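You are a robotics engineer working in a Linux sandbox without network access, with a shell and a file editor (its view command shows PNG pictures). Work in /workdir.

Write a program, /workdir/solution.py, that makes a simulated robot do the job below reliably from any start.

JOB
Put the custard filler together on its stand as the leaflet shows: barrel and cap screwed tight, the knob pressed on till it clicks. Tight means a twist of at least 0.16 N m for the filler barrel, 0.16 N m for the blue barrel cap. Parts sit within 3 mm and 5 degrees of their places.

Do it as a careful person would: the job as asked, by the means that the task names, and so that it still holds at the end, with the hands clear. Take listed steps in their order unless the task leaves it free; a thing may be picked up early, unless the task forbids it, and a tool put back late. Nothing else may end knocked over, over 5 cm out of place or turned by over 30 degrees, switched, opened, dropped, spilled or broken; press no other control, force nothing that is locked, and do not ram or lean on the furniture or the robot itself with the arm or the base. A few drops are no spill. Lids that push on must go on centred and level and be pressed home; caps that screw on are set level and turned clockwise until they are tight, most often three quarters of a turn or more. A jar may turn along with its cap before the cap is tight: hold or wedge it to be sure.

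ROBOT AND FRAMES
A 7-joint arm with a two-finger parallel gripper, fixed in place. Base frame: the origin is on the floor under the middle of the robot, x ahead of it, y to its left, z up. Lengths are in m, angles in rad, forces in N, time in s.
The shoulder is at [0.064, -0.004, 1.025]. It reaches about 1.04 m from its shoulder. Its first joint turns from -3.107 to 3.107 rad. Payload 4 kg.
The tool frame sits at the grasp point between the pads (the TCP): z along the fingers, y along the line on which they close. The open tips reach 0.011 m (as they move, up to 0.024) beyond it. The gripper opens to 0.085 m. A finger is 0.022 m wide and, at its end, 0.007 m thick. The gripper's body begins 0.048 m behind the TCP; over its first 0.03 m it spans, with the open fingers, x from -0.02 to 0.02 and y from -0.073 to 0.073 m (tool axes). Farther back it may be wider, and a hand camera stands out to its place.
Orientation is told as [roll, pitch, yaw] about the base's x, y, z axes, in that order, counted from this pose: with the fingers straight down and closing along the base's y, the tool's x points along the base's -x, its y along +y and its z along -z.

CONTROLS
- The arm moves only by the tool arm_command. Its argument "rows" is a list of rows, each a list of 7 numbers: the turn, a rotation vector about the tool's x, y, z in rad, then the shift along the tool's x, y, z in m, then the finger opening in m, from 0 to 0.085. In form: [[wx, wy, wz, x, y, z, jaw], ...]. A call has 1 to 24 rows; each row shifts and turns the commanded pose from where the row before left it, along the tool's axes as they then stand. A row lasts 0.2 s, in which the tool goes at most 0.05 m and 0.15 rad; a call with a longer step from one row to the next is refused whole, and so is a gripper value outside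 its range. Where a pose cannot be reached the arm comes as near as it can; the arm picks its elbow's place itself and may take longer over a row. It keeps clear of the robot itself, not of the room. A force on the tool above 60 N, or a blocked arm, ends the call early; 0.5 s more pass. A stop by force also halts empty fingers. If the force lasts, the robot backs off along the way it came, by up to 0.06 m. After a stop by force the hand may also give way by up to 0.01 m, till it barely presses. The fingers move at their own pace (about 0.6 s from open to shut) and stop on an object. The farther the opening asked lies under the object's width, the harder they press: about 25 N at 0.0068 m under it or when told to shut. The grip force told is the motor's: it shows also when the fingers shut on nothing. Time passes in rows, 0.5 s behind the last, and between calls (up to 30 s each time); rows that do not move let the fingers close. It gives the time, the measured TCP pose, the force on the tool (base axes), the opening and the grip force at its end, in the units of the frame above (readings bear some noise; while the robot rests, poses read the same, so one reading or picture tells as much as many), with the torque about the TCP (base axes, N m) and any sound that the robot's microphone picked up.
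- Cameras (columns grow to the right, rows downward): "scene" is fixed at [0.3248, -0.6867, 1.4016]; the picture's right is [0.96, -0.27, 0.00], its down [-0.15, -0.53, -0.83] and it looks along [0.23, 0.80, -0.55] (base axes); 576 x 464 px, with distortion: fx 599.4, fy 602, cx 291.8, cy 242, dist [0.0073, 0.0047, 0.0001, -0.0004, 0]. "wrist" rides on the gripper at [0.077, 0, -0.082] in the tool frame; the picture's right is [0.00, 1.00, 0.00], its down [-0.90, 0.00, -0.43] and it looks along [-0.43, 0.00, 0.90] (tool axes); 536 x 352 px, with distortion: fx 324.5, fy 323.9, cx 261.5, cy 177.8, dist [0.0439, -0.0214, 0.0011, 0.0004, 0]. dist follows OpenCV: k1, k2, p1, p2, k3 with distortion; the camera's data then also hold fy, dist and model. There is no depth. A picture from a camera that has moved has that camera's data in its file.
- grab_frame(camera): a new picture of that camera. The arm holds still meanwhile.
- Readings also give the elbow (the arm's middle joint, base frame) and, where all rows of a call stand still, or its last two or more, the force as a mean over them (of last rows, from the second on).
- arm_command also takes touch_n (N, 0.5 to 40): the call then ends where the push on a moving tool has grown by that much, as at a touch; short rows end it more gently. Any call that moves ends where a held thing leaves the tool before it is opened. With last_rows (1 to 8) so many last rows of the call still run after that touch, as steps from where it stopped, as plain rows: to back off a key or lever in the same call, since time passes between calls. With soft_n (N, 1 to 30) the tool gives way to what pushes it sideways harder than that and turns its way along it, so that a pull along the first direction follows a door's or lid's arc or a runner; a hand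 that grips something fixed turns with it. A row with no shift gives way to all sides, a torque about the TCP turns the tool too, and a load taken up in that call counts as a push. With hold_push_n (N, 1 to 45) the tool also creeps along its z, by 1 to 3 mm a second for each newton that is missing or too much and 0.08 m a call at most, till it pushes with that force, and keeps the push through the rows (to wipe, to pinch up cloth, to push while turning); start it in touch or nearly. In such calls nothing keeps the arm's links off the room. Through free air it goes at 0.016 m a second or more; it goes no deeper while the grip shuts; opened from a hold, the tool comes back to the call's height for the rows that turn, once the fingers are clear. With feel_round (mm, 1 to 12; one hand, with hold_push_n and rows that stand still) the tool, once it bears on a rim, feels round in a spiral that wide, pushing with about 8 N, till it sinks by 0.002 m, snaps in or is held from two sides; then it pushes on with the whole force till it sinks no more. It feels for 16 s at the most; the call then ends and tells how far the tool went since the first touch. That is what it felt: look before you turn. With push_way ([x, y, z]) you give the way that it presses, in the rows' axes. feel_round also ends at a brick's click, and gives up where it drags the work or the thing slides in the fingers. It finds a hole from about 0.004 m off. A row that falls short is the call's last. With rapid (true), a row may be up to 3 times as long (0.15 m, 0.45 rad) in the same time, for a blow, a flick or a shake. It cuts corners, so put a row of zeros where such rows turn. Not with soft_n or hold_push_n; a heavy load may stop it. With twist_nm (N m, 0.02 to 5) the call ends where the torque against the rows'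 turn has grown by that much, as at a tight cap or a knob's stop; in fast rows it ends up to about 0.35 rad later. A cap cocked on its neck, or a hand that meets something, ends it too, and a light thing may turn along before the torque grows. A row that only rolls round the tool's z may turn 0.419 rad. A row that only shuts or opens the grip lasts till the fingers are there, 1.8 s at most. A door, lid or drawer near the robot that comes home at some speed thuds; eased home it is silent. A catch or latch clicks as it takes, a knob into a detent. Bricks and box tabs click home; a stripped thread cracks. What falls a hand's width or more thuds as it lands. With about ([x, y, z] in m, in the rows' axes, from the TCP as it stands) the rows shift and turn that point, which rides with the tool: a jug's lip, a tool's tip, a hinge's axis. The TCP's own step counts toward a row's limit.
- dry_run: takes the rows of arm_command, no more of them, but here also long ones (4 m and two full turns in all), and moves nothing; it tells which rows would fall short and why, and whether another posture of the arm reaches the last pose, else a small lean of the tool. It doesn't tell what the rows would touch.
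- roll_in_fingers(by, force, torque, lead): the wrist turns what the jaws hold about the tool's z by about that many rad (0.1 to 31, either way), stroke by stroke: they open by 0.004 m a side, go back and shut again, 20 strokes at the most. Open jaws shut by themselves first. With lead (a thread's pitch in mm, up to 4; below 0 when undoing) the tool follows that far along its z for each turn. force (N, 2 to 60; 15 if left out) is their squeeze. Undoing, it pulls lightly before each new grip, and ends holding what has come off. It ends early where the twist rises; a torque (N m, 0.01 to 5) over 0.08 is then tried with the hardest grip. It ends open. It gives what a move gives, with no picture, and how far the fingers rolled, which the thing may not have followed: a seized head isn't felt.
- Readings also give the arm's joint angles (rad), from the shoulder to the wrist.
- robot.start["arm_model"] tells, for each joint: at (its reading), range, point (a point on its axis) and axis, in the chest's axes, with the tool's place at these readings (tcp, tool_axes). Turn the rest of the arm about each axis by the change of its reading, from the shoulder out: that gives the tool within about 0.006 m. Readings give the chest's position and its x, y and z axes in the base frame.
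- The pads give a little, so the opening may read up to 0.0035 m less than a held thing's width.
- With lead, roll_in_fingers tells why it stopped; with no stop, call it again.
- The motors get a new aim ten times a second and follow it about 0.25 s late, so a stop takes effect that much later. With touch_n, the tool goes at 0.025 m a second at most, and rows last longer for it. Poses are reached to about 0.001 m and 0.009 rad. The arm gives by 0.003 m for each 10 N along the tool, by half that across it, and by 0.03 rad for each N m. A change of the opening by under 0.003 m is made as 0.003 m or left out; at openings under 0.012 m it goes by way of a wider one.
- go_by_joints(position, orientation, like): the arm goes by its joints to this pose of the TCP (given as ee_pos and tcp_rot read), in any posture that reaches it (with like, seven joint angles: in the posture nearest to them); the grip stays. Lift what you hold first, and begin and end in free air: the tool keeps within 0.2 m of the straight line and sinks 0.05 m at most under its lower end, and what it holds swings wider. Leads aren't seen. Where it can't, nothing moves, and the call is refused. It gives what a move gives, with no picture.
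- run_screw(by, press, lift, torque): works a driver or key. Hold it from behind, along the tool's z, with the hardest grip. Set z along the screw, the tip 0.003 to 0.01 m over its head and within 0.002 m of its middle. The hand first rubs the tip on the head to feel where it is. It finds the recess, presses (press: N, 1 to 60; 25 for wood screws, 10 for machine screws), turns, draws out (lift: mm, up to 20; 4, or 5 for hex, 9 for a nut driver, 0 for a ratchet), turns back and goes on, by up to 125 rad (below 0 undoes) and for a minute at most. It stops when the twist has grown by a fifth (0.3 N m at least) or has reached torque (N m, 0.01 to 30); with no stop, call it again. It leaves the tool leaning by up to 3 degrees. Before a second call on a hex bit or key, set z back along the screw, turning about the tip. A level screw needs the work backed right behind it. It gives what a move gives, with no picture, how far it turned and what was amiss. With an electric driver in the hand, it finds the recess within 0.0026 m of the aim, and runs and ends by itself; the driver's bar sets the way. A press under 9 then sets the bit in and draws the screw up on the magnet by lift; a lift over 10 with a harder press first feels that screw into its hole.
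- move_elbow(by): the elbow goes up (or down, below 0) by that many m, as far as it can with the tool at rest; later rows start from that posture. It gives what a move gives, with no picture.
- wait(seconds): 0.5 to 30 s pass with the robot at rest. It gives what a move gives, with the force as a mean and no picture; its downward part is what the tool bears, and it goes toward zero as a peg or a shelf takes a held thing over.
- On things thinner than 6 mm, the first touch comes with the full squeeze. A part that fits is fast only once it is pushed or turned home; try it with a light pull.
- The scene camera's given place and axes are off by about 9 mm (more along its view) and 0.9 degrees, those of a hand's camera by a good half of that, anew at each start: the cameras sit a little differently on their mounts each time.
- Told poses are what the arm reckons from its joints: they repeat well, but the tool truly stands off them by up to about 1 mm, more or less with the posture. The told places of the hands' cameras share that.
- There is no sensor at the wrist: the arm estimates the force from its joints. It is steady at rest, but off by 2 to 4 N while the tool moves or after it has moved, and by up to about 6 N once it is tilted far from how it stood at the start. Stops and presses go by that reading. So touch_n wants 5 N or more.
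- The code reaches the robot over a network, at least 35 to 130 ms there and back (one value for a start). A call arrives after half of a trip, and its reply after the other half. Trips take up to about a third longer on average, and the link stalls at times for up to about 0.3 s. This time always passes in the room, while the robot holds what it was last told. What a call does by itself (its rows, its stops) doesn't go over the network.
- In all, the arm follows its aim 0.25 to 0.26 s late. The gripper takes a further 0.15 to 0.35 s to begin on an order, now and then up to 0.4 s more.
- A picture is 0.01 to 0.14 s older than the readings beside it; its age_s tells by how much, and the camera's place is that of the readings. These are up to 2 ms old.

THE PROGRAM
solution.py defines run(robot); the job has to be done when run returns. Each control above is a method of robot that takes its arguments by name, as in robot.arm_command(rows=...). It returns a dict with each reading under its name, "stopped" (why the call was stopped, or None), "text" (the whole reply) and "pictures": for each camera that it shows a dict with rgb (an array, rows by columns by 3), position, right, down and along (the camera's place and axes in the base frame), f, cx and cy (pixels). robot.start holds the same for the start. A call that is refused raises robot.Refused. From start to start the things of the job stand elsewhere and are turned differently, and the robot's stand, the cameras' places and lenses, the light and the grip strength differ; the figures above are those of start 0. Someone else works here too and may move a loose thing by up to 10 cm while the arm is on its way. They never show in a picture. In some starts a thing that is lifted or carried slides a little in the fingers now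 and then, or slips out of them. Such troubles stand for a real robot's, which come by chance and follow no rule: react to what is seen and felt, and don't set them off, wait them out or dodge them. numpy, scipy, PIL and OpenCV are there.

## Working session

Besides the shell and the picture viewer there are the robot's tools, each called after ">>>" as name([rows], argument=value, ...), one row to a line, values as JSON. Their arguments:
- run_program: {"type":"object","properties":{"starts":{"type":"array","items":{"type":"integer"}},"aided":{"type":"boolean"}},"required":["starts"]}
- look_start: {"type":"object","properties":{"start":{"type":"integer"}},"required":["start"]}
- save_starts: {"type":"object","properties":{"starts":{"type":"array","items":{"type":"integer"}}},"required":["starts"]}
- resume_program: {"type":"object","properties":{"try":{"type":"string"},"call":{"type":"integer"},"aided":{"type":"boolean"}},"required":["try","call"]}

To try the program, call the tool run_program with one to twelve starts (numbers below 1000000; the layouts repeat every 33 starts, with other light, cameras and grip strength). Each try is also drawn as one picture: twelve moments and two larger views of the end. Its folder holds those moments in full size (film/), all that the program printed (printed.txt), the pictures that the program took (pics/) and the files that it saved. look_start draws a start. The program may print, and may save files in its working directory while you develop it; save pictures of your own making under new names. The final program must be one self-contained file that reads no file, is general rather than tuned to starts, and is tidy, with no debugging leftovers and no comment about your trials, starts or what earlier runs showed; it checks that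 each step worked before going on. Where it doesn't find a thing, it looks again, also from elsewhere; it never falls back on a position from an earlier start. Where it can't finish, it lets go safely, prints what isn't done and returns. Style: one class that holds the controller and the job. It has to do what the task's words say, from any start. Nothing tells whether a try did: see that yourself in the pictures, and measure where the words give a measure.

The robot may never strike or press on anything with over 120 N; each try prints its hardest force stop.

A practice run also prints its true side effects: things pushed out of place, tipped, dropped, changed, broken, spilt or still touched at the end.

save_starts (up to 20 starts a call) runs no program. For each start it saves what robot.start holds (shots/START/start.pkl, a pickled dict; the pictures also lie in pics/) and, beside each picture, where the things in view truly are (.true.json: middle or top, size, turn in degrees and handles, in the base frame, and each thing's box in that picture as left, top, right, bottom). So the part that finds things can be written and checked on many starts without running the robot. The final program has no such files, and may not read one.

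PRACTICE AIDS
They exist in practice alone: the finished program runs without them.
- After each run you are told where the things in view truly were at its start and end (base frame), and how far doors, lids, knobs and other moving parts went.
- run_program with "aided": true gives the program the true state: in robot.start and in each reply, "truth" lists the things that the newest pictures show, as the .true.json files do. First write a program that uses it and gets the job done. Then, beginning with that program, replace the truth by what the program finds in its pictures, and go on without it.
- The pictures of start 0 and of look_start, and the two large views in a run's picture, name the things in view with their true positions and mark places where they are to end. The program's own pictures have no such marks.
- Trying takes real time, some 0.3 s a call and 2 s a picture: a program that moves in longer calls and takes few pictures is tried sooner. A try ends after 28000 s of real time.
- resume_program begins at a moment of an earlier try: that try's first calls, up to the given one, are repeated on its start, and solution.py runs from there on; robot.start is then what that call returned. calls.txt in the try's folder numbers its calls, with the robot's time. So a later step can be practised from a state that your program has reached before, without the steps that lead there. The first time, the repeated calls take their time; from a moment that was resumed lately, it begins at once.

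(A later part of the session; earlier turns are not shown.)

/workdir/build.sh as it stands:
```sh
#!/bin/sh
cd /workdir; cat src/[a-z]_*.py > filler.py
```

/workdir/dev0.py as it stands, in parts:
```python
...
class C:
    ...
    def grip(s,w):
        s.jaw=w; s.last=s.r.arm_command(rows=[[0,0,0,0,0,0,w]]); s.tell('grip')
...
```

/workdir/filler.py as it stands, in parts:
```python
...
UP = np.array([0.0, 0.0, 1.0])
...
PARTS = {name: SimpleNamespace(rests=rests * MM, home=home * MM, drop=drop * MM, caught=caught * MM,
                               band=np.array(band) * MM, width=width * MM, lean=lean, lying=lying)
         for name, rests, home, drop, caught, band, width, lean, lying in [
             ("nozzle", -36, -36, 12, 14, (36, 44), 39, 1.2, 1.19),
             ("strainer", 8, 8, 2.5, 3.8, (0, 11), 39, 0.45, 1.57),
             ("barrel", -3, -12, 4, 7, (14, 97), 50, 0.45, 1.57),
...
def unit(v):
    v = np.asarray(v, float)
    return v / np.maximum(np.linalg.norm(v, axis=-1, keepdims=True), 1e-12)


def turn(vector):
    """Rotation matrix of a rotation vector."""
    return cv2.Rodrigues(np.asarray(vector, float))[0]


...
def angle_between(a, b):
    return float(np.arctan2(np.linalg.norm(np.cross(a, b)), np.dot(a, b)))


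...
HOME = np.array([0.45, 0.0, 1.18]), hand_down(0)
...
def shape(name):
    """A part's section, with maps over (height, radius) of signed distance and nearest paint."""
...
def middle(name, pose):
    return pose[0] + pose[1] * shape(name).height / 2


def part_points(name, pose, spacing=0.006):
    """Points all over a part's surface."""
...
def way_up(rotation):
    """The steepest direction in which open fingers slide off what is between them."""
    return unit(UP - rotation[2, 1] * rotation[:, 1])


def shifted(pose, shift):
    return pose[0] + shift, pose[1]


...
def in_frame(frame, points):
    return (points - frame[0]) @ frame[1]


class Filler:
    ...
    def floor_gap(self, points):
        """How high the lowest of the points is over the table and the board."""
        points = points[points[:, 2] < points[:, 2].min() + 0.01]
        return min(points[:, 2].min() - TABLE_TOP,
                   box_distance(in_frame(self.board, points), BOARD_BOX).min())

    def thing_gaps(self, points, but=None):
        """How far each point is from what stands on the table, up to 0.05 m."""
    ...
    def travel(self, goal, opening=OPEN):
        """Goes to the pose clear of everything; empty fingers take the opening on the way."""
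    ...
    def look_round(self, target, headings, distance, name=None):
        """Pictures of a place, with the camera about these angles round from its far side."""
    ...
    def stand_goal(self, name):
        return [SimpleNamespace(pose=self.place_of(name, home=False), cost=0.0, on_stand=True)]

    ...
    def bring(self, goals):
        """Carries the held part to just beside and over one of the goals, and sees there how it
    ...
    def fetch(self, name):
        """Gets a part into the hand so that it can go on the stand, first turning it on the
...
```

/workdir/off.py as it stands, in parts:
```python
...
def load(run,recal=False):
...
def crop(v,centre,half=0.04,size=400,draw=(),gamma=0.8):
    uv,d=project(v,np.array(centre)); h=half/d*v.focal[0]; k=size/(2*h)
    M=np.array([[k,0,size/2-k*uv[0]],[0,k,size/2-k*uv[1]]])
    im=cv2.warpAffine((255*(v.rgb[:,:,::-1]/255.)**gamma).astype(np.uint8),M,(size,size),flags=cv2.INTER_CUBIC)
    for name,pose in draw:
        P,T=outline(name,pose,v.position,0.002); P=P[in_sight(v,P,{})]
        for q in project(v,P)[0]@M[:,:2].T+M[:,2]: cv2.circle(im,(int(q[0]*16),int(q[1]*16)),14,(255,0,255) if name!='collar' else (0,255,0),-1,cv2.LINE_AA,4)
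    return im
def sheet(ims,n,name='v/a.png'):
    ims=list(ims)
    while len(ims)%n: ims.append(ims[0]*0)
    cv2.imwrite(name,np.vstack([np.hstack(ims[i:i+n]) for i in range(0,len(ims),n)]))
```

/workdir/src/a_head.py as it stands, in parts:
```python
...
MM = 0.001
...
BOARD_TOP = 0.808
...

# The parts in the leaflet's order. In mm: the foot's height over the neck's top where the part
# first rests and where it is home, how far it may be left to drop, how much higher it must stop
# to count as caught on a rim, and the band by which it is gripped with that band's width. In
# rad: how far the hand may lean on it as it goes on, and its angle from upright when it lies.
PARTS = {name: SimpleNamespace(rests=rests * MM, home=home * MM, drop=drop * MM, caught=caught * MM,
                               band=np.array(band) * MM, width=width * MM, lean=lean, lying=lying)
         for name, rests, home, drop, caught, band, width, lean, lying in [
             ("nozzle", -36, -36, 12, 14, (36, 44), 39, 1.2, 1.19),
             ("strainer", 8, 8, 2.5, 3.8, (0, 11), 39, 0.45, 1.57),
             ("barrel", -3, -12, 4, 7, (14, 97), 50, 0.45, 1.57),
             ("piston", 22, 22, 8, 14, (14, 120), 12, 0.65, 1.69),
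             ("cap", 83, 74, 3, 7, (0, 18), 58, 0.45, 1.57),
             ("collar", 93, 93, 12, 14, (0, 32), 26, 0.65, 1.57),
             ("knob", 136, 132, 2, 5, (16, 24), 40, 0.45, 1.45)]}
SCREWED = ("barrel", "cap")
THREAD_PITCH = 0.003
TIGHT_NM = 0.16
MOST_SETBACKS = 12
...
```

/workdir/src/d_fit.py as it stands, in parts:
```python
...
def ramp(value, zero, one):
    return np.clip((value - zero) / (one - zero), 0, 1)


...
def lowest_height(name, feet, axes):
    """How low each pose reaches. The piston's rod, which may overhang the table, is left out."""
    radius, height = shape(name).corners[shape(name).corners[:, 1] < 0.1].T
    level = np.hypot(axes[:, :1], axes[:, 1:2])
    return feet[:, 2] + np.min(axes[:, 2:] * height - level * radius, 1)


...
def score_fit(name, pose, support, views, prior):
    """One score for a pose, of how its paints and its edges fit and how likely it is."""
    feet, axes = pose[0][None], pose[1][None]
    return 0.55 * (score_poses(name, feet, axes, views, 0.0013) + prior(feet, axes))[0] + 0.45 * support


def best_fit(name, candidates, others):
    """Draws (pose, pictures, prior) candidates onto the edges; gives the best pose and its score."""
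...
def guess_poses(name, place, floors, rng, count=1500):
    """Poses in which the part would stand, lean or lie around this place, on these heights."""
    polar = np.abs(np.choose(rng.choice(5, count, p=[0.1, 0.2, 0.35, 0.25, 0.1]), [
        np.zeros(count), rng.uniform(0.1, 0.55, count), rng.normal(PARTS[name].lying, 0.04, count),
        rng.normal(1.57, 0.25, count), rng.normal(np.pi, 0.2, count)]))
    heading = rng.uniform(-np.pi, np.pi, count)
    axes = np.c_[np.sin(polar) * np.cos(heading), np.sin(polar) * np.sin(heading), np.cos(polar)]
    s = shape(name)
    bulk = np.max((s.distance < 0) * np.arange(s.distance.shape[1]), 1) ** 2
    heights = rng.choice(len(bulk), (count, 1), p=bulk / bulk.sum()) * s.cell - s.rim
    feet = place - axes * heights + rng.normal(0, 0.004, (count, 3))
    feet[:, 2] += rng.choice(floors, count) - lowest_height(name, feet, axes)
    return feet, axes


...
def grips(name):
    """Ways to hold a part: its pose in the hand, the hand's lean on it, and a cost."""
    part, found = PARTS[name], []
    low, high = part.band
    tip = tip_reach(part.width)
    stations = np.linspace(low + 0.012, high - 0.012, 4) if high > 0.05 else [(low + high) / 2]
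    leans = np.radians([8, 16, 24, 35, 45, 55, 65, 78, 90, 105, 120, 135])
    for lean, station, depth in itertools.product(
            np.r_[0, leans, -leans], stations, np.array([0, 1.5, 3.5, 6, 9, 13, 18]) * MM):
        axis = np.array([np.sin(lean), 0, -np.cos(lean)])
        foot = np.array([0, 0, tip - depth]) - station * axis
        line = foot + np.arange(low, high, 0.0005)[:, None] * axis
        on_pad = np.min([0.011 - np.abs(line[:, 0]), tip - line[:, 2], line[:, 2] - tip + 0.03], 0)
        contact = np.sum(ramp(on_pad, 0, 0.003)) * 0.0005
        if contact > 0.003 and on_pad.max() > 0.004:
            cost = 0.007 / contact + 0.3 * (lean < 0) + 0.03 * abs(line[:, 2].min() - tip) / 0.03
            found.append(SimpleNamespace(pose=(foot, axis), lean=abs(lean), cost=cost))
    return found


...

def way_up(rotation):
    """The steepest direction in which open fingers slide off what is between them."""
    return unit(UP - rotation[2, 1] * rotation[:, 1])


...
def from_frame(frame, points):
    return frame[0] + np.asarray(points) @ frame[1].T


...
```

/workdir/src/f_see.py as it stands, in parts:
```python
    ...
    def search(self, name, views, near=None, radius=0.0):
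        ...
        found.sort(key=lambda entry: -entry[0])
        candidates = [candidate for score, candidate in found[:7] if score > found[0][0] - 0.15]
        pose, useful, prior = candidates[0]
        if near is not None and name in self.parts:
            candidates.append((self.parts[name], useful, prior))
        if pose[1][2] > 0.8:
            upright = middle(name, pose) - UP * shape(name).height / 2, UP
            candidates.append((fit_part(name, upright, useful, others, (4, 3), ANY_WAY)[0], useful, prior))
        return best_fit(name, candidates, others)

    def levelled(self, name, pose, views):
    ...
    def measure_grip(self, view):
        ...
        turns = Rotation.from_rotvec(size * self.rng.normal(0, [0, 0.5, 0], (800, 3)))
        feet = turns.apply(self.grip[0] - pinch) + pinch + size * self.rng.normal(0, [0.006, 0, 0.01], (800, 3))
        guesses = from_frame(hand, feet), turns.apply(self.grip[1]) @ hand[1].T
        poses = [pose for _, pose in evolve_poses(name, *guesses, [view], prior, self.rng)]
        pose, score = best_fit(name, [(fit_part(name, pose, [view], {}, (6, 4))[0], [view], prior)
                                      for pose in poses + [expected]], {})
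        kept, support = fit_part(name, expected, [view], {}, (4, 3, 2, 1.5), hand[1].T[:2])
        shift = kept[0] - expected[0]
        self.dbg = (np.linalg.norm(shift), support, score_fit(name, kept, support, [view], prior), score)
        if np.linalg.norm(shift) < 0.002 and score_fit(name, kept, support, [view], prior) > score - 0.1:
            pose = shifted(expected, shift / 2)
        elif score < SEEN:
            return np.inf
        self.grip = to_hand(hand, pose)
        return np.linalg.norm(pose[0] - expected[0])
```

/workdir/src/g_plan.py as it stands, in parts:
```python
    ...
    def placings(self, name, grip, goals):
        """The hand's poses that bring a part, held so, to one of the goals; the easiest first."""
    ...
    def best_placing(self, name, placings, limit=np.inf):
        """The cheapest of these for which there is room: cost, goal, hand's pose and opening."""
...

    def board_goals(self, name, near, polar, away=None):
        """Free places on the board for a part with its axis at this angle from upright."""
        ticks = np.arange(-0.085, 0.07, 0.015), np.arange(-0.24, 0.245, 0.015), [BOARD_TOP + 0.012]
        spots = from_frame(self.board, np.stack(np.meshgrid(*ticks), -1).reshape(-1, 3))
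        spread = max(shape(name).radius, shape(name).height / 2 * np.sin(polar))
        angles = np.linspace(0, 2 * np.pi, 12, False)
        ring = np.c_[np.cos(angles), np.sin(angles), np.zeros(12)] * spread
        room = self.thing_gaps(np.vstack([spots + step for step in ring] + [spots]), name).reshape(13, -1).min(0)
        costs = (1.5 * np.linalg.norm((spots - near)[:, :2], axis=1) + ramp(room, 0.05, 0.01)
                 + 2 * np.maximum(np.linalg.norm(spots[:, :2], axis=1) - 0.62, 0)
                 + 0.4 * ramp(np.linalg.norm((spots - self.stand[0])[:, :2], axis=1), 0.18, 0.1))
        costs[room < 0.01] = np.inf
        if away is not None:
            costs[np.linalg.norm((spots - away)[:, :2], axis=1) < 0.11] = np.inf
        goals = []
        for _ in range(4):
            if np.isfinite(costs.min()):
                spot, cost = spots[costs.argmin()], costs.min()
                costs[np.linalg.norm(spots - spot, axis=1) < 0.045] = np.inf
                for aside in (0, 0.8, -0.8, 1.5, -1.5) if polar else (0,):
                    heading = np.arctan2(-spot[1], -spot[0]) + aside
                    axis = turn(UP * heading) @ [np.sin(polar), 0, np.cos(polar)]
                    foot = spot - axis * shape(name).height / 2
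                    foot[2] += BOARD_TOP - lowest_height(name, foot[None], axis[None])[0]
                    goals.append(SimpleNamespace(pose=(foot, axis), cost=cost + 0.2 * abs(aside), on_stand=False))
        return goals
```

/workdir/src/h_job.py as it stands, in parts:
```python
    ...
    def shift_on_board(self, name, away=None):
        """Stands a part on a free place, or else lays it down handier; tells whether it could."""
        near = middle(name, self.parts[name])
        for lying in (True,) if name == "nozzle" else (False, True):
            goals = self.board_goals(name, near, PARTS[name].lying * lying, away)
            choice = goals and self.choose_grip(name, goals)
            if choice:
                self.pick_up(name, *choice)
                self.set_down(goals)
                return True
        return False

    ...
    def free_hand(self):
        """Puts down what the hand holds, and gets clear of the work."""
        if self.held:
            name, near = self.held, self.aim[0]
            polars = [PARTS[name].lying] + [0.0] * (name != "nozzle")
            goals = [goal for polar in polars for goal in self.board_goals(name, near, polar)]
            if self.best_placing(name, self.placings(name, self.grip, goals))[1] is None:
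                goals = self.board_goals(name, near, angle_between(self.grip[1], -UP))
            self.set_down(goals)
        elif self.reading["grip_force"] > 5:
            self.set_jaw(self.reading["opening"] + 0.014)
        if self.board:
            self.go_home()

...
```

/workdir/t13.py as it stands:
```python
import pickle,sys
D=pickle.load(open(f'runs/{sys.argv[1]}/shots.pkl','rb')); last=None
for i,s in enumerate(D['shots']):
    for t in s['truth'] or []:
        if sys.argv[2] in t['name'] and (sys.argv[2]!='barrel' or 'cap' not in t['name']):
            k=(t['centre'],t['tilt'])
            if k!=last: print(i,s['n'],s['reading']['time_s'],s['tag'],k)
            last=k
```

```bash
cd /workdir; cat t3.py; ls runs | tr '\n' ' '; ls v | head -30; for r in 15 26 0; do python t13.py 016_start$r collar | tail -4; done; df -h /workdir | tail -1
```

```text
from off import *
from multiprocessing import Pool
cv2.setNumThreads(1)
def rep(c,n,R,T):
    if R[0] is None: return f'{n[:3]} NONE'
    pose=R[0]; e=np.linalg.norm(middle(n,pose)-T[n]['centre'])*1000; a=np.degrees(angle_between(pose[1],UP)); dt=a-T[n]['tilt']
    if n=='collar': dt=min(a,180-a)-min(T[n]['tilt'],180-T[n]['tilt'])

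    return f"{n[:3]} {R[1]*100:.0f} {e:.0f},{dt:.0f}{'!!' if e>3 or abs(dt)>6 else ''}"
def job(run):
    c,V,D=load(run); S=np.array(D['truth']['filler stand']['centre']); S[2]=0
    W=[v for v in V if v.tag=='survey']
    c.yellow=np.median(np.vstack([v.rgb[board_pixels(v.rgb)] for v in W]),0)
    c.board=find_rectangle(W,(np.array([.6,0,0]),np.eye(3)),0.5,BOARD_BOX[1][:2],True)[0]; c.stand=(S,c.board[1])
    T={NAMES[n]:t for n,t in D['truth'].items() if n in NAMES}; t0=time.time(); o1=[];o2=[]
    for n in ['cap','strainer','collar','barrel','nozzle','knob','piston']:
        R=c.search(n,W); o1.append(rep(c,n,R,T))
        if R[0] is not None: c.parts[n]=R[0]
    t1=time.time(); keep=dict(c.parts)
    for n in ['cap','strainer','collar','barrel','nozzle','knob','piston']:
        Wn=[v for v in V if NAMES.get(v.tag)==n]
        if not Wn: continue
        c.parts.pop(n,0)
        R=c.search(n,Wn,np.array(T[n]['centre']),0.03+shape(n).height/2); o2.append(rep(c,n,R,T)+f'({len(Wn)})')
        if R[0] is not None: c.parts[n]=R[0]
    o3=[]
    for n in ():
        worst=0
        for m in list(PARTS)[::2]+['knob']:
            Wn=[v for v in V if NAMES.get(v.tag)==m]
            if len(Wn)==2 and np.linalg.norm(np.array(T[n]['centre'])-T[m]['centre'])>0.22:
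                worst=max(worst,c.search(n,Wn,np.array(T[m]['centre']),0.14)[1])
        o3.append(f'{n[:3]} {worst*100:.0f}')
    o2.append('NEG '+' '.join(o3))
    pickle.dump(c.parts,open(run+'/parts2.pkl','wb'))
    return run[14:]+' S '+'; '.join(o1)+' %.0fs\n   C '%(t1-t0)+'; '.join(o2)+' %.0fs'%(time.time()-t1)
with Pool(2) as p:
    for o in p.imap(job,sorted(glob.glob('runs/007_*'))): print(o,flush=True)
003_start14 004_start24 005_start1 005_start11 005_start24 006_start10 006_start2 007_start0 007_start12 007_start14 007_start17 007_start19 007_start21 007_start25 007_start29 007_start3 007_start32 007_start5 007_start8 008_start11 009_start11 010_start11 011_start11 012_start11 013_start13 014_start13 015_start13 016_start0 016_start10 016_start11 016_start14 016_start15 016_start22 016_start25 016_start26 016_start3 016_start32 016_start5 016_start7 017_start0 a.png
b.png
c.png
mem.txt
paint.pkl
0 4 9.7 survey ([0.589, -0.196, 0.813], 90)
78 481 875.5 held collar ([0.746, 0.021, 1.061], 0)
79 491 892.1 check collar ([0.73, -0.02, 0.995], 0)
83 515 935.3 held collar ([0.594, -0.282, 0.855], 180)
84 524 950.0 locate collar ([0.595, -0.282, 0.824], 180)
88 546 982.7 held collar ([0.658, -0.109, 1.062], 179)
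89 557 999.9 check collar ([0.681, -0.07, 0.995], 180)
0 4 10.1 survey ([0.667, -0.282, 0.813], 90)
/dev/vda        252G  3.0G   79G   4% /
```

```bash
cd /workdir; cat > t18.py <<'E'
from off import *
ims=[]
for run in ('016_start26','016_start15','016_start22'):
    c,V,D=load('runs/'+run)
    W=[v for v in V if 'collar' in v.tag and v.truth and any('collar' in t['name'] for t in v.truth)]
    pick=[v for v in W if v.tag.startswith('reach')][-2:]+[v for v in W if v.tag.startswith('held')][-1:]+[v for v in W if v.tag.startswith('locate')][:1]+[v for v in W if v.tag.startswith('check')][:1]
    while len(pick)<5: pick.append(pick[0])
    for v in pick:
        t=[t for t in v.truth if 'collar' in t['name']][0]
        im=crop(v,t['centre'],0.03,300); cv2.putText(im,f"{v.tag} {t['tilt']}",(5,15),0,0.5,(255,255,255)); ims.append(im)
sheet(ims,5)
E
OMP_NUM_THREADS=1 python t18.py
```

```text
(no output)
```

View /workdir/v/a.png

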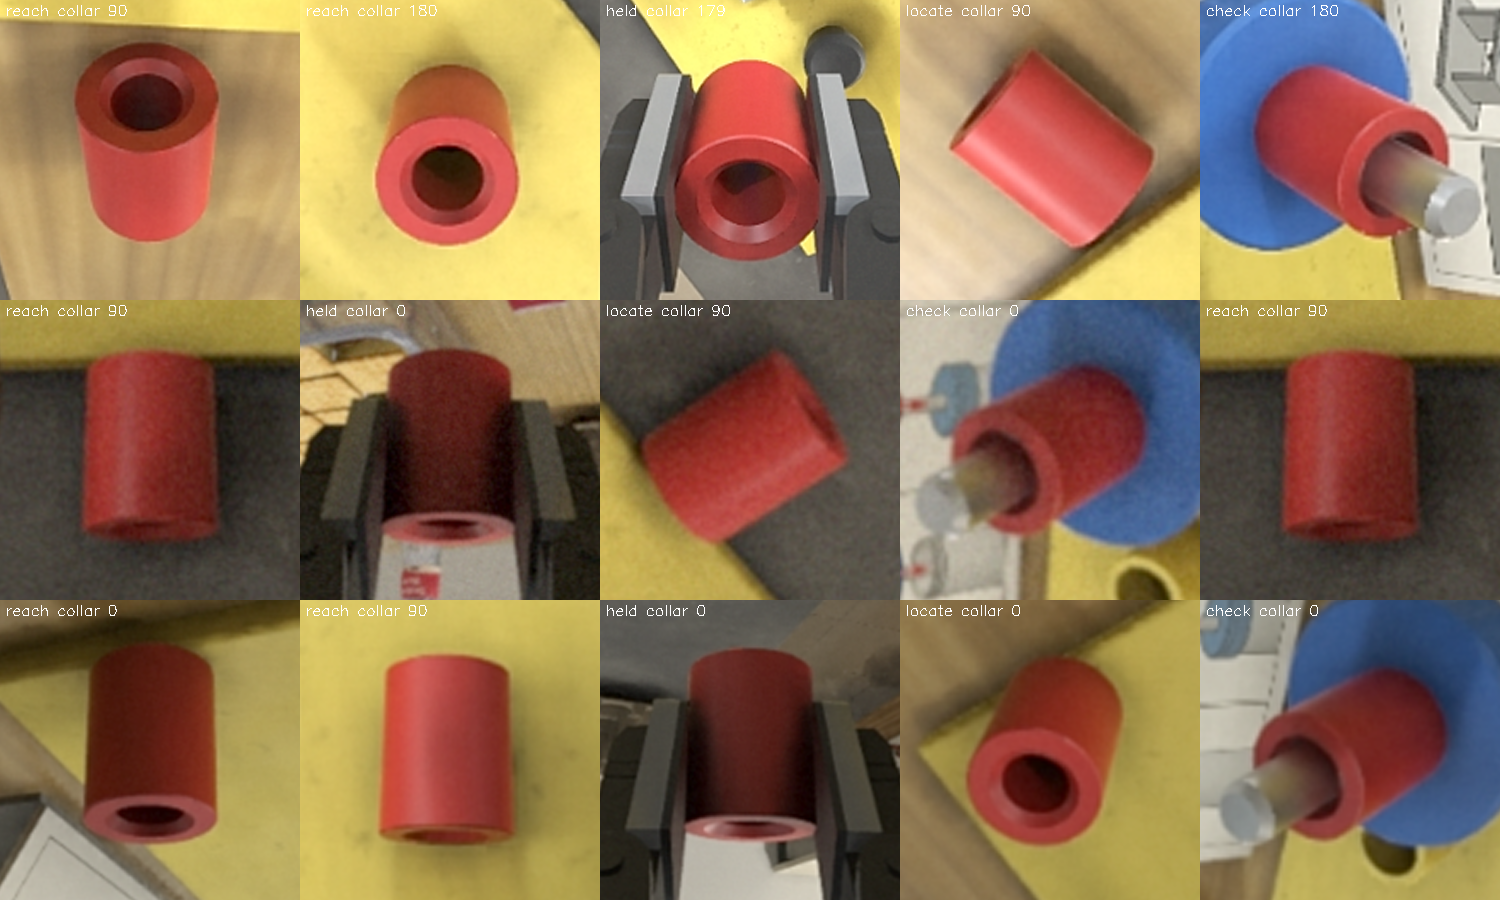

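```bash
cd /workdir; sed -n '/===== collar/,/===== knob/p' runs/016_start22/log.txt | cut -c1-220; echo; cut -c1-200 runs/016_start5/log.txt | sed -n '/===== barrel/,/===== piston/p'
```

```text
399 t712 ===== collar
412 t727   search col 0.9mm,1d 0.98 s0.75 2.4s 3
412 t727 located col 0.9mm,1d
412 t727 NO grip collar 1 0.0s
412 t727 NO grip collar 4 0.0s
412 t727 grip collar goals 20 lean 135 tilt 44 head -110 foot [-11.314  -0.      9.259] open 48 0.2s
420 t744   reach col d[-0.1  0.8 -0. ] 0.0d s0.77
429 t757   held ['col d[-0.5  0.2 -1.3] 1.0d s0.75'] 1.1 col 0.9mm,-0d
448 t782   search col 0.9mm,-0d 0.94 s0.22 1.7s 3
448 t782 located col 0.9mm,-0d
448 t782 grip collar goals 1 lean -35 tilt 55 head 78 foot [ 9.177 -0.    33.68 ] open 48 0.1s
456 t799   reach col d[-0.2  0.1 -0. ] 0.0d s0.62
465 t813   held ['col d[-0.7  1.5 -0.7] 0.4d s0.75'] 1.7 col 1.4mm,0d
465 t813   stand cap d[ 0.1 -1.1 -0. ] 0.0d s0.65 [ 0.8 -0.9]
468 t820   lower collar True [-0.1  0.8 -1. ] 1 calls
479 t835 check collar -0.2 ['col d[-0.9  0.9 -0.2] 0.7d s0.71', 'col d[-1.   0.6 -0.4] 1.7d s0.37'] ([0.53, 0.08, 0.995], 0)
479 t835 ===== knob

132 t227 ===== barrel
144 t241   search bar 1.5mm,1d 0.79 s0.21 5.4s 3
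144 t241 located bar 1.5mm,1d
144 t241 NO grip barrel 1 0.6s
144 t241 NO grip barrel 4 1.0s
144 t241 grip barrel goals 20 lean 90 tilt 1 head 11 foot [-26.      0.      2.999] open 72 4.3s
150 t255   reach bar d[-0.4 -0.   0. ] 0.0d s0.71
157 t265   held ['bar d[-0.4 -0.6  0.5] 0.6d s0.55'] 1.0 bar 0.8mm,1d
175 t288   search bar 1.7mm,0d 0.75 s0.60 2.6s 3
175 t288 located bar 1.7mm,0d
175 t288 NO grip barrel 1 0.3s
175 t288 grip barrel goals 4 lean 55 tilt 37 head -78 foot [-69.628  -0.     60.753] open 72 1.0s
182 t306   reach bar d[-0.2  0.8 -0. ] 0.0d s0.48
190 t316   held ['bar d[-0.4  0.2 -1.1] 0.3d s0.35'] 6.3 bar 3.8mm,4d !!
195 t325   held ['bar d[-0.4  0.1  0.1] 0.6d s0.30'] 33.0 bar 11.1mm,18d !!
Setback: the barrel cannot be put there as it is held.
195 t325 free hand barrel
200 t332   held ['bar d[-0.8 -0.1  0.2] 1.0d s0.30'] 25.1 bar 6.2mm,-1d !!
206 t341   held ['bar d[0.3 0.1 0.7] 0.5d s0.35'] 1.8 bar 7.3mm,-1d !!
244 t390   stand str d[-2.5 -0.3 -0. ] 0.0d s0.68 [0.2 0.3]
244 t390 found bar 1.7mm,0d, pis 0.5mm,0d, cap 0.4mm,3d, col 0.5mm,1d, kno 1.4mm,-1d board [ 0.679 -0.069] 0.0 0.0 stand [ 0.68 -0.07]
244 t390 ===== barrel
256 t420   search bar 1.3mm,0d 0.69 s0.60 4.0s 3
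Setback: the barrel is not where it seemed to be.
256 t420 free hand None
287 t462   stand str d[-0.6  1.6 -0. ] 0.0d s0.73 [0.2 0.2]
287 t462 found bar 2.2mm,0d, pis 0.3mm,0d, cap 0.8mm,3d, col 0.7mm,1d, kno 2.2mm,-2d board [ 0.681 -0.067] 0.0 0.0 stand [ 0.68 -0.07]
287 t462 ===== barrel
299 t492   search bar 1.2mm,0d 0.69 s0.62 3.9s 3
299 t492   search cap 0.9mm,1d 0.79 s0.86 2.1s 3
299 t492 located bar 0.5mm,0d
299 t492 grip barrel goals 1 lean 0 tilt 0 head -90 foot [ 0.     0.    87.999] open 72 0.3s
306 t511   reach bar d[ 0.  -0.2 -0. ] 0.0d s0.53
314 t522   held ['bar d[-0.8  0.1 -0.7] 0.4d s0.57'] 1.8 bar 1.7mm,0d
314 t522   stand str d[-0.2  0.5 -0. ] 0.0d s0.70 [0.1 0.4]
317 t529   lower barrel True [-0.7 -0.1 -1.6] 1 calls
328 t543 check barrel 7.5 ['bar d[-0.4 -1.3  1.1] 0.8d s0.52', 'bar d[-0.4 -0.5  2.5] 0.4d s0.66', 'bar d[-0.4 -0.6 -1.5] 0.4d s0.65'] ([0.68, -0.07, 0.932], 0)
334 t552   reach bar d[ 0.2  0.1 -0. ] 0.0d s0.60
360 t648   twist 0.48 13 calls
362 t651 screwed 0.48
371 t662 check barrel -1.4 ['bar d[ 0.2  0.1 -1.4] 0.4d s0.64', 'bar d[ 0.2 -0.1 -2.9] 0.2d s0.47', 'bar d[ 0.2 -0.4 -1.2] 0.8d s0.42'] ([0.68, -0.07, 0.923], 0)
The barrel is tight: it stood a twist of 0.48 N m.
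371 t662 ===== piston
```

```bash
cd /workdir; grep -n -B8 -A12 "fingers missed" runs/016_start14/log.txt | cut -c1-220; echo ------; grep -n -B6 -A14 "Setback" runs/016_start25/log.txt | cut -c1-220 | tail -60
```

```text
16-93 t154 ===== strainer
17-106 t168   search str 0.7mm,1d 0.95 s0.79 7.4s 3
18-106 t168   search pis 2.3mm,2d 0.64 s0.10 3.4s 3
19-106 t168   search kno 0.9mm,5d 0.70 s0.62 4.6s 3
20-106 t168   search col 0.5mm,1d 0.92 s0.67 2.0s 3
21-106 t168 located str 0.8mm,0d
22-106 t168 grip strainer goals 1 lean 0 tilt 0 head -120 foot [ 0.     0.    24.754] open 61 0.6s
23-112 t183   reach str d[ 0.1  0.  -0. ] 0.0d s0.79
24:Setback: the fingers missed the strainer.
25-115 t187 free hand None
26-148 t226   stand noz d[-0.8  2.7 -0. ] 0.0d s0.49 [-0.8 -1.3]
27-164 t261   stand noz d[ 0.8  0.2 -0. ] 0.0d s0.61 [-0.1 -1.1]
28-164 t261 found str 0.4mm,1d, bar 1.2mm,2d, pis 1.0mm,0d, cap 1.1mm,3d, col 1.1mm,1d, kno 1.0mm,2d board [ 0.68 -0.02] 0.0 0.0 stand [ 0.68  -0.021]
29-164 t261 ===== strainer
30-180 t279   search str 0.7mm,1d 0.96 s0.78 2.8s 3
31-180 t279   search pis 0.9mm,0d 0.72 s0.69 3.5s 3
32-180 t279   search col 0.5mm,0d 0.92 s0.71 2.7s 3
33-180 t279 located str 0.6mm,0d
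34-180 t279 grip strainer goals 1 lean 8 tilt 8 head 20 foot [-0.765 -0.    26.7  ] open 61 1.1s
35-187 t300   reach str d[ 0.2  0.1 -0. ] 0.0d s0.74
36-196 t312   held ['str d[ 0.1  0.1 -1. ] 0.3d s0.78'] 1.1 str 1.2mm,0d
------
90-512 t881   held ['col d[0.3 0.  1.7] 1.6d s0.58'] 1.0 col 1.0mm,-1d
91-512 t881   stand cap d[-0.1  0.1 -0. ] 0.0d s0.83 [ 0.8 -0.6]
92-515 t889   lower collar True [ 0.6 -0.3 -0.1] 1 calls
93-526 t903 check collar 0.8 ['col d[1.2 0.2 0.8] 1.1d s0.72', 'col d[ 1.2  0.2 -4.3] 1.0d s0.71'] ([0.682, -0.07, 0.995], 0)
94-526 t903 ===== knob
95-539 t919   search kno 1.3mm,2d 0.80 s0.60 2.5s 3
96:Setback: the knob is not where it seemed to be.
97-539 t919 free hand None
98-570 t958   stand col d[2.9 1.6 0. ] 0.0d s0.75 [ 1.9 -0.4]
99-570 t958 found kno 1.2mm,1d board [ 0.68  -0.072] 0.0 0.0 stand [ 0.683 -0.07 ]
100-570 t958 ===== knob
101-582 t973   search kno 1.0mm,0d 0.78 s0.61 2.5s 3
102-582 t973 located kno 1.1mm,0d
103-582 t973 grip knob goals 1 lean 8 tilt 8 head -130 foot [-2.783 -0.    29.424] open 62 0.1s
104-589 t989   reach kno d[ 0. -0.  0.] 0.0d s0.60
105-597 t1001   held ['kno d[ 0.3  0.4 -0.8] 2.5d s0.40'] 0.2 kno 1.0mm,3d
106-597 t1001   stand col d[-0.5  0.   0. ] 0.0d s0.75 [ 1.7 -0.3]
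107-600 t1005   lower knob True [-0.1 -0.1 -1.6] 1 calls
108-   ! 601 heard: snap
109-612 t1023 check knob 0.3 ['kno d[-0.7  0.   0.3] 1.0d s0.51', 'kno d[-0.8  0.  -3.7] 0.9d s0.51', 'kno d[-0.8  0.  -4.6] 0.8d s0.51'] ([0.681, -0.07, 1.034], 0)
110-612 t1023 free hand None
```

```bash
cd /workdir; sed -n '108,120p' runs/016_start14/calls.log | cut -c1-260; python t13.py 016_start14 strainer; echo; sed -n '585,597p' runs/016_start11/calls.log | cut -c1-260; grep -n -B4 -A12 "592" runs/016_start11/log.txt | cut -c1-200
```

```text
135 wait {'seconds': 0.5} t=213.4 p=[0.596, -0.0156, 1.0781] r=[0.002, 0.552, 3.049] F=[1.5, 2.1, -0.1] T=[-0.18, 0.17, -0.14] o=0.0852 g=0.0 
136 shot 26 survey
138 arm_ {'rows': 8} t=215.8 p=[0.6642, -0.3233, 1.0861] r=[0.0, 0.3, 3.046] F=[0.8, 2.0, 1.8] T=[-0.27, 0.18, -0.05] o=0.0852 g=0.0 
139 wait {'seconds': 0.5} t=216.9 p=[0.6641, -0.323, 1.0856] r=[0.0, 0.302, 3.044] F=[-2.4, 1.9, 0.3] T=[-0.3, -0.23, -0.06] o=0.0852 g=0.0 
140 shot 27 survey
142 arm_ {'rows': 14} t=220.6 p=[0.6571, -0.2641, 1.085] r=[-0.002, 0.351, 1.74] F=[-1.8, -0.2, -1.4] T=[-0.12, -0.42, 0.05] o=0.0852 g=0.0 
143 wait {'seconds': 0.5} t=221.6 p=[0.657, -0.2641, 1.0851] r=[-0.002, 0.351, 1.742] F=[-1.8, -0.9, -2.1] T=[-0.04, -0.45, 0.04] o=0.0852 g=0.0 
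144 shot 28 survey
146 arm_ {'rows': 11} t=224.6 p=[0.5915, -0.0409, 1.0833] r=[-0.002, 0.203, 0.644] F=[-2.2, -0.8, 0.8] T=[-0.02, -0.4, 0.08] o=0.0852 g=0.1 
147 wait {'seconds': 0.5} t=225.7 p=[0.5915, -0.041, 1.0831] r=[0.0, 0.203, 0.648] F=[-1.8, -1.0, 0.4] T=[0.07, -0.35, 0.12] o=0.0852 g=0.0 
148 shot 29 survey
150 arm_ {'rows': 5} t=247.3 p=[0.6767, -0.0252, 0.9888] r=[0.002, 0.0, 1.012] F=[-1.3, 1.1, 0.2] T=[-0.33, -0.22, 0.17] o=0.0852 g=0.1 
151 wait {'seconds': 0.5} t=248.3 p=[0.6766, -0.0252, 0.989] r=[0.0, -0.002, 1.009] F=[-0.7, 1.7, -0.8] T=[-0.43, -0.08, 0.15] o=0.0852 g=0.1 
0 4 10.3 survey ([0.63, -0.169, 0.813], 0)
23 124 201.3 survey ([0.713, -0.213, 0.813], 0)
38 196 312.0 held strainer ([0.664, 0.021, 0.92], 0)
39 206 323.5 check strainer ([0.68, -0.021, 0.899], 0)
55 325 567.4 check barrel ([0.681, -0.021, 0.899], 0)
72 467 821.5 check cap ([0.68, -0.021, 0.899], 0)

718 arm_ {'rows': 13} t=1188.8 p=[0.4503, 0.0, 1.1795] r=[-0.004, 0.0, -3.138] F=[-1.2, 0.9, -0.4] T=[-0.19, -0.15, 0.09] o=0.0851 g=0.0 
719 go_b {} t=1193.0 p=[0.45, 0.0003, 1.1797] r=[0.001, -0.004, -3.142] F=[-1.4, 0.3, -1.4] T=[0.08, -0.23, 0.06] o=0.0851 g=0.1 
721 arm_ {'rows': 20} t=1197.8 p=[0.4877, 0.0533, 1.0823] r=[0.002, 0.199, -0.806] F=[-1.3, -0.1, 0.6] T=[0.02, -0.2, -0.01] o=0.0851 g=0.1 
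722 wait {'seconds': 0.5} t=1198.9 p=[0.4875, 0.0533, 1.0826] r=[0.002, 0.199, -0.808] F=[-1.4, -0.1, 0.5] T=[0.03, -0.23, -0.01] o=0.0851 g=0.1 
723 shot 129 survey
725 arm_ {'rows': 11} t=1202.1 p=[0.507, 0.2426, 1.0851] r=[-0.002, 0.349, -1.907] F=[-0.7, -1.3, -1.8] T=[0.22, -0.15, 0.04] o=0.0851 g=0.0 
726 wait {'seconds': 0.5} t=1203.2 p=[0.507, 0.2423, 1.0846] r=[-0.002, 0.349, -1.906] F=[-0.6, -1.8, -1.9] T=[0.27, -0.13, 0.05] o=0.0851 g=0.1 
727 shot 130 survey
729 arm_ {'rows': 14} t=1206.9 p=[0.5154, 0.2989, 1.0843] r=[0.0, 0.302, 3.072] F=[-1.4, 0.1, 0.7] T=[0.1, -0.32, -0.06] o=0.0851 g=0.0 
730 wait {'seconds': 0.5} t=1208.0 p=[0.5152, 0.2992, 1.0846] r=[0.0, 0.302, 3.074] F=[-1.4, 0.1, 0.6] T=[0.07, -0.33, -0.04] o=0.0851 g=0.0 
731 shot 131 survey
733 arm_ {'rows': 7} t=1210.4 p=[0.4473, 0.0337, 1.078] r=[-0.005, 0.55, 3.07] F=[-1.4, 0.4, -0.7] T=[-0.02, -0.3, 0.1] o=0.0851 g=0.2 
734 wait {'seconds': 0.5} t=1211.5 p=[0.4476, 0.0342, 1.0779] r=[-0.003, 0.548, 3.072] F=[-1.5, 0.5, -0.7] T=[-0.04, -0.29, 0.1] o=0.0851 g=0.1 
97-580 t980   search kno 0.4mm,3d 0.65 s0.44 2.3s 3
98-580 t980 located col 0.5mm,0d
99-580 t980 grip collar goals 1 lean 0 tilt 0 head -120 foot [ 0.     0.    27.073] open 48 0.1s
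100-587 t997   reach col d[-0.2 -0.  -0. ] 0.0d s0.65
101:   ! 592 heard: thud | stopped in row 9: the held thing left the tool; the commanded pose is now the measured one
102-Setback: the collar slipped out of the fingers.
103:592 t1005 free hand None
104-624 t1048   stand cap d[ 0.4 -0.5 -0. ] 0.0d s0.50 [ 0.4 -0.5]
105-640 t1068   stand cap d[-0.1  0.3 -0. ] 0.0d s0.53 [ 0.3 -0.3]
106-640 t1068 found col 1.6mm,1d, kno 1.9mm,1d board [0.53 0.03] 0.0 0.0 stand [0.53 0.03]
107-640 t1068 ===== collar
108-648 t1079 check collar None ['col d[0.3 0.4 0.5] 0.7d s0.19', 'col d[ 1.4 -0.1  1.7] 4.8d s0.24'] ([0.487, -0.114, 0.824], 0)
109-661 t1095   search col 0.6mm,1d 0.89 s0.62 2.0s 3
110-661 t1095 located col 0.3mm,0d
111-661 t1095 grip collar goals 1 lean 0 tilt 0 head -120 foot [ 0.     0.    27.073] open 48 0.1s
112-669 t1111   reach col d[-0.1 -0.1 -0. ] 0.0d s0.67
113-677 t1124   held ['col d[-0.6 -1.6 -0.7] 1.5d s0.47'] 2.6 col 2.9mm,-1d
114-677 t1124   stand cap d[ 0.  -0.8 -0. ] 0.0d s0.47 [ 0.3 -0.6]
115-680 t1131   lower collar True [-0.4 -0.2 -1.8] 1 calls
```

```bash
cd /workdir; cat > t19.py <<'E'
"""kinematic test of the planner: parts in random resting poses"""
from off import *
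from multiprocessing import Pool
import copy
cv2.setNumThreads(1)
class Rob:
    class Refused(Exception): pass
    def __init__(s,start): s.start=start
    def dry_run(s,**k): return {'text':''}
REST={'nozzle':[1.19,np.pi],'strainer':[0,1.57,np.pi],'barrel':[0,1.57,np.pi],'piston':[0,1.69],'cap':[0,1.57,np.pi],'collar':[0,1.57],'knob':[0,1.45,np.pi]}
def rest_pose(c,name,centre,polar,heading):
    axis=np.array([np.sin(polar)*np.cos(heading),np.sin(polar)*np.sin(heading),np.cos(polar)])
    foot=np.r_[centre[:2],0.85]-axis*shape(name).height/2
    for _ in range(4):
        foot=foot-UP*c.floor_gap(part_points(name,(foot,axis),0.003))
    return foot,axis
class Sim(Filler):
    @property
    def hand(s): return s.aim if hasattr(s,'aim') else HOME
    def move(s,goal,*a,**k): s.aim=goal; return True
    def swing_to(s,goal): s.aim=goal; return True
    def set_jaw(s,o): s.jaw=o
    def rest(s,*a): pass
    def gripping(s,n): return True
    def look(s): return None
    def measure_grip(s,v): return 0
    def locate(s,name):
        place=middle(name,s.parts[name]); s.look_round(place,(1.9,0,-1.9),0.17+shape(name).height/2,name)
        if hasattr(filler,'right_way_up'): s.parts[name]=filler.right_way_up(name,s.parts[name])
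    def reach_for(s,name,hand,opening):
        if not s.travel(shifted(hand,0.05*way_up(hand[1])),opening): raise RuntimeError('no free way')
        s.aim=hand; s.log.append(f"{name[:3]}{np.degrees(angle_between(s.parts[name][1],UP)):.0f}/t{np.degrees(angle_between(hand[1][:,2],-UP)):.0f}")
    def set_down(s,goals):
        name=s.held; super().set_down(goals); foot,axis=s.parts[name]; polar=angle_between(axis,UP)
        new=min(REST[name],key=lambda p:abs(p-polar))
        s.parts[name]=rest_pose(s,name,middle(name,(foot,axis)),new,np.arctan2(axis[1],axis[0]))
STATES={}
for run in sorted(glob.glob('runs/016_*')):
    D=pickle.load(open(run+'/shots.pkl','rb')); seen=set()
    for n,(label,st) in sorted(D['states'].items()):
        if label.startswith('fit_on') and label not in seen and len(st['parts'])==7:
            seen.add(label); STATES.setdefault(label[7:],[]).append((run,st))
    START=D['start']; START.pop('pictures',None); del D
def case(name,polar,seed):
    rng=np.random.default_rng([seed,int(polar*10),len(name)]); run,st=STATES[name][rng.integers(len(STATES[name]))]
    c=Sim(Rob(START)); c.__dict__.update({k:v for k,v in copy.deepcopy(st).items() if k in('arm','board','stand','parts','fitted')}); c.log=[]; c.aim=HOME
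    old=middle(name,c.parts[name])
    while True:
        centre=old+(c.stand[0]-old)*rng.uniform(0,1)**2+rng.normal(0,0.05,3)
        pose=rest_pose(c,name,centre,polar,rng.uniform(0,7))
        if c.thing_gaps(part_points(name,pose),name).min()>0.001 and in_frame(c.board,centre)[0]>-0.2: break
    c.parts[name]=pose; return c,run
def job(a):
    name,polar,seed=a; c,run=case(name,polar,seed); pose=c.parts[name]; t=time.time()
    gap=c.thing_gaps(part_points(name,pose),name).min()
    try:
        c.fetch(name); c.bring(c.stand_goal(name)); out='ok'
    except RuntimeError as e: out=str(e)
    return name,polar,seed,out,c.log,time.time()-t,f"{run[14:]} at {in_frame(c.board,middle(name,pose))[:2].round(3)} r{np.linalg.norm(pose[0][:2]):.2f} gap {gap*1000:.0f}"
if __name__=='__main__':
    names=sys.argv[2].split(',') if len(sys.argv)>2 else PARTS
    cases=[(n,p,s) for n in names for p in REST[n] for s in range(int(sys.argv[1]))]
    with Pool(2) as p:
        for k,g in itertools.groupby(p.imap(job,cases),key=lambda r:r[:2]):
            g=list(g); ok=[r for r in g if r[3]=='ok']
            print(k[0],round(k[1],2),f'{len(ok)}/{len(g)} picks',np.bincount([len(r[4]) for r in ok]),'t %.0f'%np.mean([r[5] for r in g]),flush=True)
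            for r in g:
                if r[3]!='ok' and os.environ.get('V'): print('    ',r[2],r[6],r[3],r[4][:5],flush=True)
E
time OMP_NUM_THREADS=1 timeout 560 python t19.py 8
```

```text
nozzle 1.19 8/8 picks [0 7 1] t 4
nozzle 3.14 0/8 picks [] t 10
strainer 0 8/8 picks [0 8] t 2
strainer 1.57 0/8 picks [] t 14
strainer 3.14 0/8 picks [] t 10
barrel 0 8/8 picks [0 8] t 1
barrel 1.57 8/8 picks [0 1 6 1] t 4
barrel 3.14 8/8 picks [0 0 1 7] t 6
piston 0 8/8 picks [0 8] t 2
piston 1.69 8/8 picks [0 0 7 1] t 6
cap 0 8/8 picks [0 8] t 2
cap 1.57 7/8 picks [0 1 4 2] t 8
cap 3.14 8/8 picks [0 0 0 8] t 5
collar 0 8/8 picks [0 8] t 1
collar 1.57 4/8 picks [0 1 3] t 6
knob 0 8/8 picks [0 8] t 1
knob 1.45 8/8 picks [0 5 3] t 1
knob 3.14 8/8 picks [0 0 1 7] t 3
real	5m46.707s
user	11m4.522s
sys	0m0.955s
```

```bash
cd /workdir; python - <<'E'
import re
def sub(f,a,b,n=1):
    s=open(f).read(); assert s.count(a)>=1,(f,a); open(f,'w').write(s.replace(a,b,n))
sub('src/a_head.py','''# The parts in the leaflet's order. In mm: the foot's height over the neck's top where the part
# first rests and where it is home, how far it may be left to drop, how much higher it must stop
# to count as caught on a rim, and the band by which it is gripped with that band's width. In
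# rad: how far the hand may lean on it as it goes on, and its angle from upright when it lies.
PARTS = {name: SimpleNamespace(rests=rests * MM, home=home * MM, drop=drop * MM, caught=caught * MM,
                               band=np.array(band) * MM, width=width * MM, lean=lean, lying=lying)
         for name, rests, home, drop, caught, band, width, lean, lying in [
             ("nozzle", -36, -36, 12, 14, (36, 44), 39, 1.2, 1.19),
             ("strainer", 8, 8, 2.5, 3.8, (0, 11), 39, 0.45, 1.57),
             ("barrel", -3, -12, 4, 7, (14, 97), 50, 0.45, 1.57),
             ("piston", 22, 22, 8, 14, (14, 120), 12, 0.65, 1.69),
             ("cap", 83, 74, 3, 7, (0, 18), 58, 0.45, 1.57),
             ("collar", 93, 93, 12, 14, (0, 32), 26, 0.65, 1.57),
             ("knob", 136, 132, 2, 5, (16, 24), 40, 0.45, 1.45)]}
''','''# The parts in the leaflet's order. In mm: the foot's height over the neck's top where the part
# first rests and where it is home, how far it may be left to drop, how much higher it must stop
# to count as caught on a rim, and the band by which it is gripped with that band's width. In
# rad: how far the hand may lean on it as it goes on, and the angles from upright at which it may
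# be let go on the board so that it stands, and so that it lies; it rests at the first of each.
PARTS = {name: SimpleNamespace(rests=rests * MM, home=home * MM, drop=drop * MM, caught=caught * MM,
                               band=np.array(band) * MM, width=width * MM, lean=lean,
                               stands=stands, lies=lies)
         for name, rests, home, drop, caught, band, width, lean, stands, lies in [
             ("nozzle", -36, -36, 12, 14, (36, 44), 39, 1.2, (), (1.19, 1.5, 1.8)),
             ("strainer", 8, 8, 2.5, 3.8, (0, 11), 39, 0.45, (0, 0.35, 0.7), (1.57,)),
             ("barrel", -3, -12, 4, 7, (14, 97), 50, 0.45, (0,), (1.57,)),
             ("piston", 22, 22, 8, 14, (14, 120), 12, 0.65, (0,), (1.69,)),
             ("cap", 83, 74, 3, 7, (0, 18), 58, 0.45, (0, 0.35), (1.57,)),
             ("collar", 93, 93, 12, 14, (0, 32), 26, 0.65, (0, 0.25), (1.57,)),
             ("knob", 136, 132, 2, 5, (16, 24), 40, 0.45, (0, 0.25), (1.45,))]}
''')
sub('src/d_fit.py','PARTS[name].lying, 0.04','PARTS[name].lies[0], 0.04')
sub('src/d_fit.py','''    stations = np.linspace(low + 0.012, high - 0.012, 4) if high > 0.05 else [(low + high) / 2]
    leans = np.radians([8, 16, 24, 35, 45, 55, 65, 78, 90, 105, 120, 135])
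    for lean, station, depth in itertools.product(
            np.r_[0, leans, -leans], stations, np.array([0, 1.5, 3.5, 6, 9, 13, 18]) * MM):
        axis = np.array([np.sin(lean), 0, -np.cos(lean)])
        foot = np.array([0, 0, tip - depth]) - station * axis
''','''    stations = np.linspace(low + 0.012, high - 0.012, 4) if high > 0.05 else [(low + high) / 2]
    leans = np.radians([8, 16, 24, 35, 45, 55, 65, 78, 90, 105, 120, 135, 145, 160])
    for lean, station, aside, depth in itertools.product(
            np.r_[0, leans, -leans, np.pi], stations, (0, -0.005, 0.005)[:3 if high - low < 0.02 else 1],
            np.array([0, 1.5, 3.5, 6, 9, 13, 18]) * MM):
        axis = np.array([np.sin(lean), 0, -np.cos(lean)])
        foot = np.array([aside, 0, tip - depth]) - station * axis
''')
sub('src/d_fit.py','''            cost = 0.007 / contact + 0.3 * (lean < 0) + 0.03 * abs(line[:, 2].min() - tip) / 0.03
''','''            cost = 0.007 / contact + 0.3 * (lean < 0) + 100 * abs(aside) + abs(line[:, 2].min() - tip)
''')
sub('src/d_fit.py','''def way_up(rotation):''','''def right_way_up(name, pose):
    """The collar is the same from both ends: its upper or nearer end counts as its top."""
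    if name == "collar" and pose[1] @ (UP - 0.3 * unit(pose[0] * [1, 1, 0])) < 0:
        return pose[0] + pose[1] * shape(name).height, -pose[1]
    return pose


def way_up(rotation):''')
sub('src/f_see.py','''        return best_fit(name, candidates, others)
''','''        pose, score = best_fit(name, candidates, others)
        return pose and right_way_up(name, pose), score
''')
sub('src/f_see.py','''        self.dbg = (np.linalg.norm(shift), support, score_fit(name, kept, support, [view], prior), score)
''','')
sub('src/h_job.py','''        for lying in (True,) if name == "nozzle" else (False, True):
            goals = self.board_goals(name, near, PARTS[name].lying * lying, away)
            choice''','''        for polars in (PARTS[name].stands, PARTS[name].lies, (angle_between(self.parts[name][1], UP),)):
            goals = self.board_goals(name, near, polars, away)
            choice''')
sub('src/h_job.py','''            polars = [PARTS[name].lying] + [0.0] * (name != "nozzle")
            goals = [goal for polar in polars for goal in self.board_goals(name, near, polar)]
            if self.best_placing(name, self.placings(name, self.grip, goals))[1] is None:
                goals = self.board_goals(name, near, angle_between(self.grip[1], -UP))
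            self.set_down(goals)
''','''            for polars in (PARTS[name].stands, PARTS[name].lies, (angle_between(self.grip[1], -UP),)):
                goals = self.board_goals(name, near, polars)
                if self.best_placing(name, self.placings(name, self.grip, goals))[1]:
                    break
            self.set_down(goals)
''')
s=open('src/g_plan.py').read()
i=s.index('    def board_goals'); 
s=s[:i]+'''    def board_goals(self, name, near, polars, away=None):
        """Free places on the board for a part with its axis at one of these angles from upright."""
        if not polars:
            return []
        ticks = np.arange(-0.085, 0.07, 0.015), np.arange(-0.24, 0.245, 0.015), [BOARD_TOP + 0.012]
        spots = from_frame(self.board, np.stack(np.meshgrid(*ticks), -1).reshape(-1, 3))
        spread = max(shape(name).radius, shape(name).height / 2 * np.sin(polars[0]))
        angles = np.linspace(0, 2 * np.pi, 12, False)
        ring = np.c_[np.cos(angles), np.sin(angles), np.zeros(12)] * spread
        room = self.thing_gaps(np.vstack([spots + step for step in ring] + [spots]), name).reshape(13, -1).min(0)
        costs = (1.5 * np.linalg.norm((spots - near)[:, :2], axis=1) + ramp(room, 0.05, 0.01)
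                 + 2 * np.maximum(np.linalg.norm(spots[:, :2], axis=1) - 0.62, 0)
                 + 0.4 * ramp(np.linalg.norm((spots - self.stand[0])[:, :2], axis=1), 0.18, 0.1))
        costs[room < 0.01] = np.inf
        if away is not None:
            costs[np.linalg.norm((spots - away)[:, :2], axis=1) < 0.11] = np.inf
        goals = []
        for _ in range(4):
            if np.isfinite(costs.min()):
                spot, cost = spots[costs.argmin()], costs.min()
                costs[np.linalg.norm(spots - spot, axis=1) < 0.045] = np.inf
                for rank, polar in enumerate(polars):
                    for aside in (0, 0.8, -0.8, 1.5, -1.5) if polar else (0,):
                        heading = np.arctan2(-spot[1], -spot[0]) + aside
                        axis = turn(UP * heading) @ [np.sin(polar), 0, np.cos(polar)]
                        foot = spot - axis * shape(name).height / 2
                        foot[2] += BOARD_TOP - lowest_height(name, foot[None], axis[None])[0]
                        goals.append(SimpleNamespace(pose=(foot, axis), on_stand=False,
                                                     cost=cost + 0.2 * abs(aside) + 0.7 * rank))
        return goals

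'''
open('src/g_plan.py','w').write(s)
E
./build.sh; time V=1 OMP_NUM_THREADS=1 timeout 560 python t19.py 8 nozzle,strainer,collar
```

```text
nozzle 1.19 8/8 picks [0 7 1] t 6
nozzle 3.14 8/8 picks [0 0 8] t 8
strainer 0 8/8 picks [0 8] t 2
strainer 1.57 8/8 picks [0 0 7 1] t 11
strainer 3.14 8/8 picks [0 0 0 7 1] t 13
collar 0 8/8 picks [0 8] t 1
collar 1.57 8/8 picks [0 3 4 1] t 2
real	2m58.159s
user	5m30.189s
sys	0m2.071s
```

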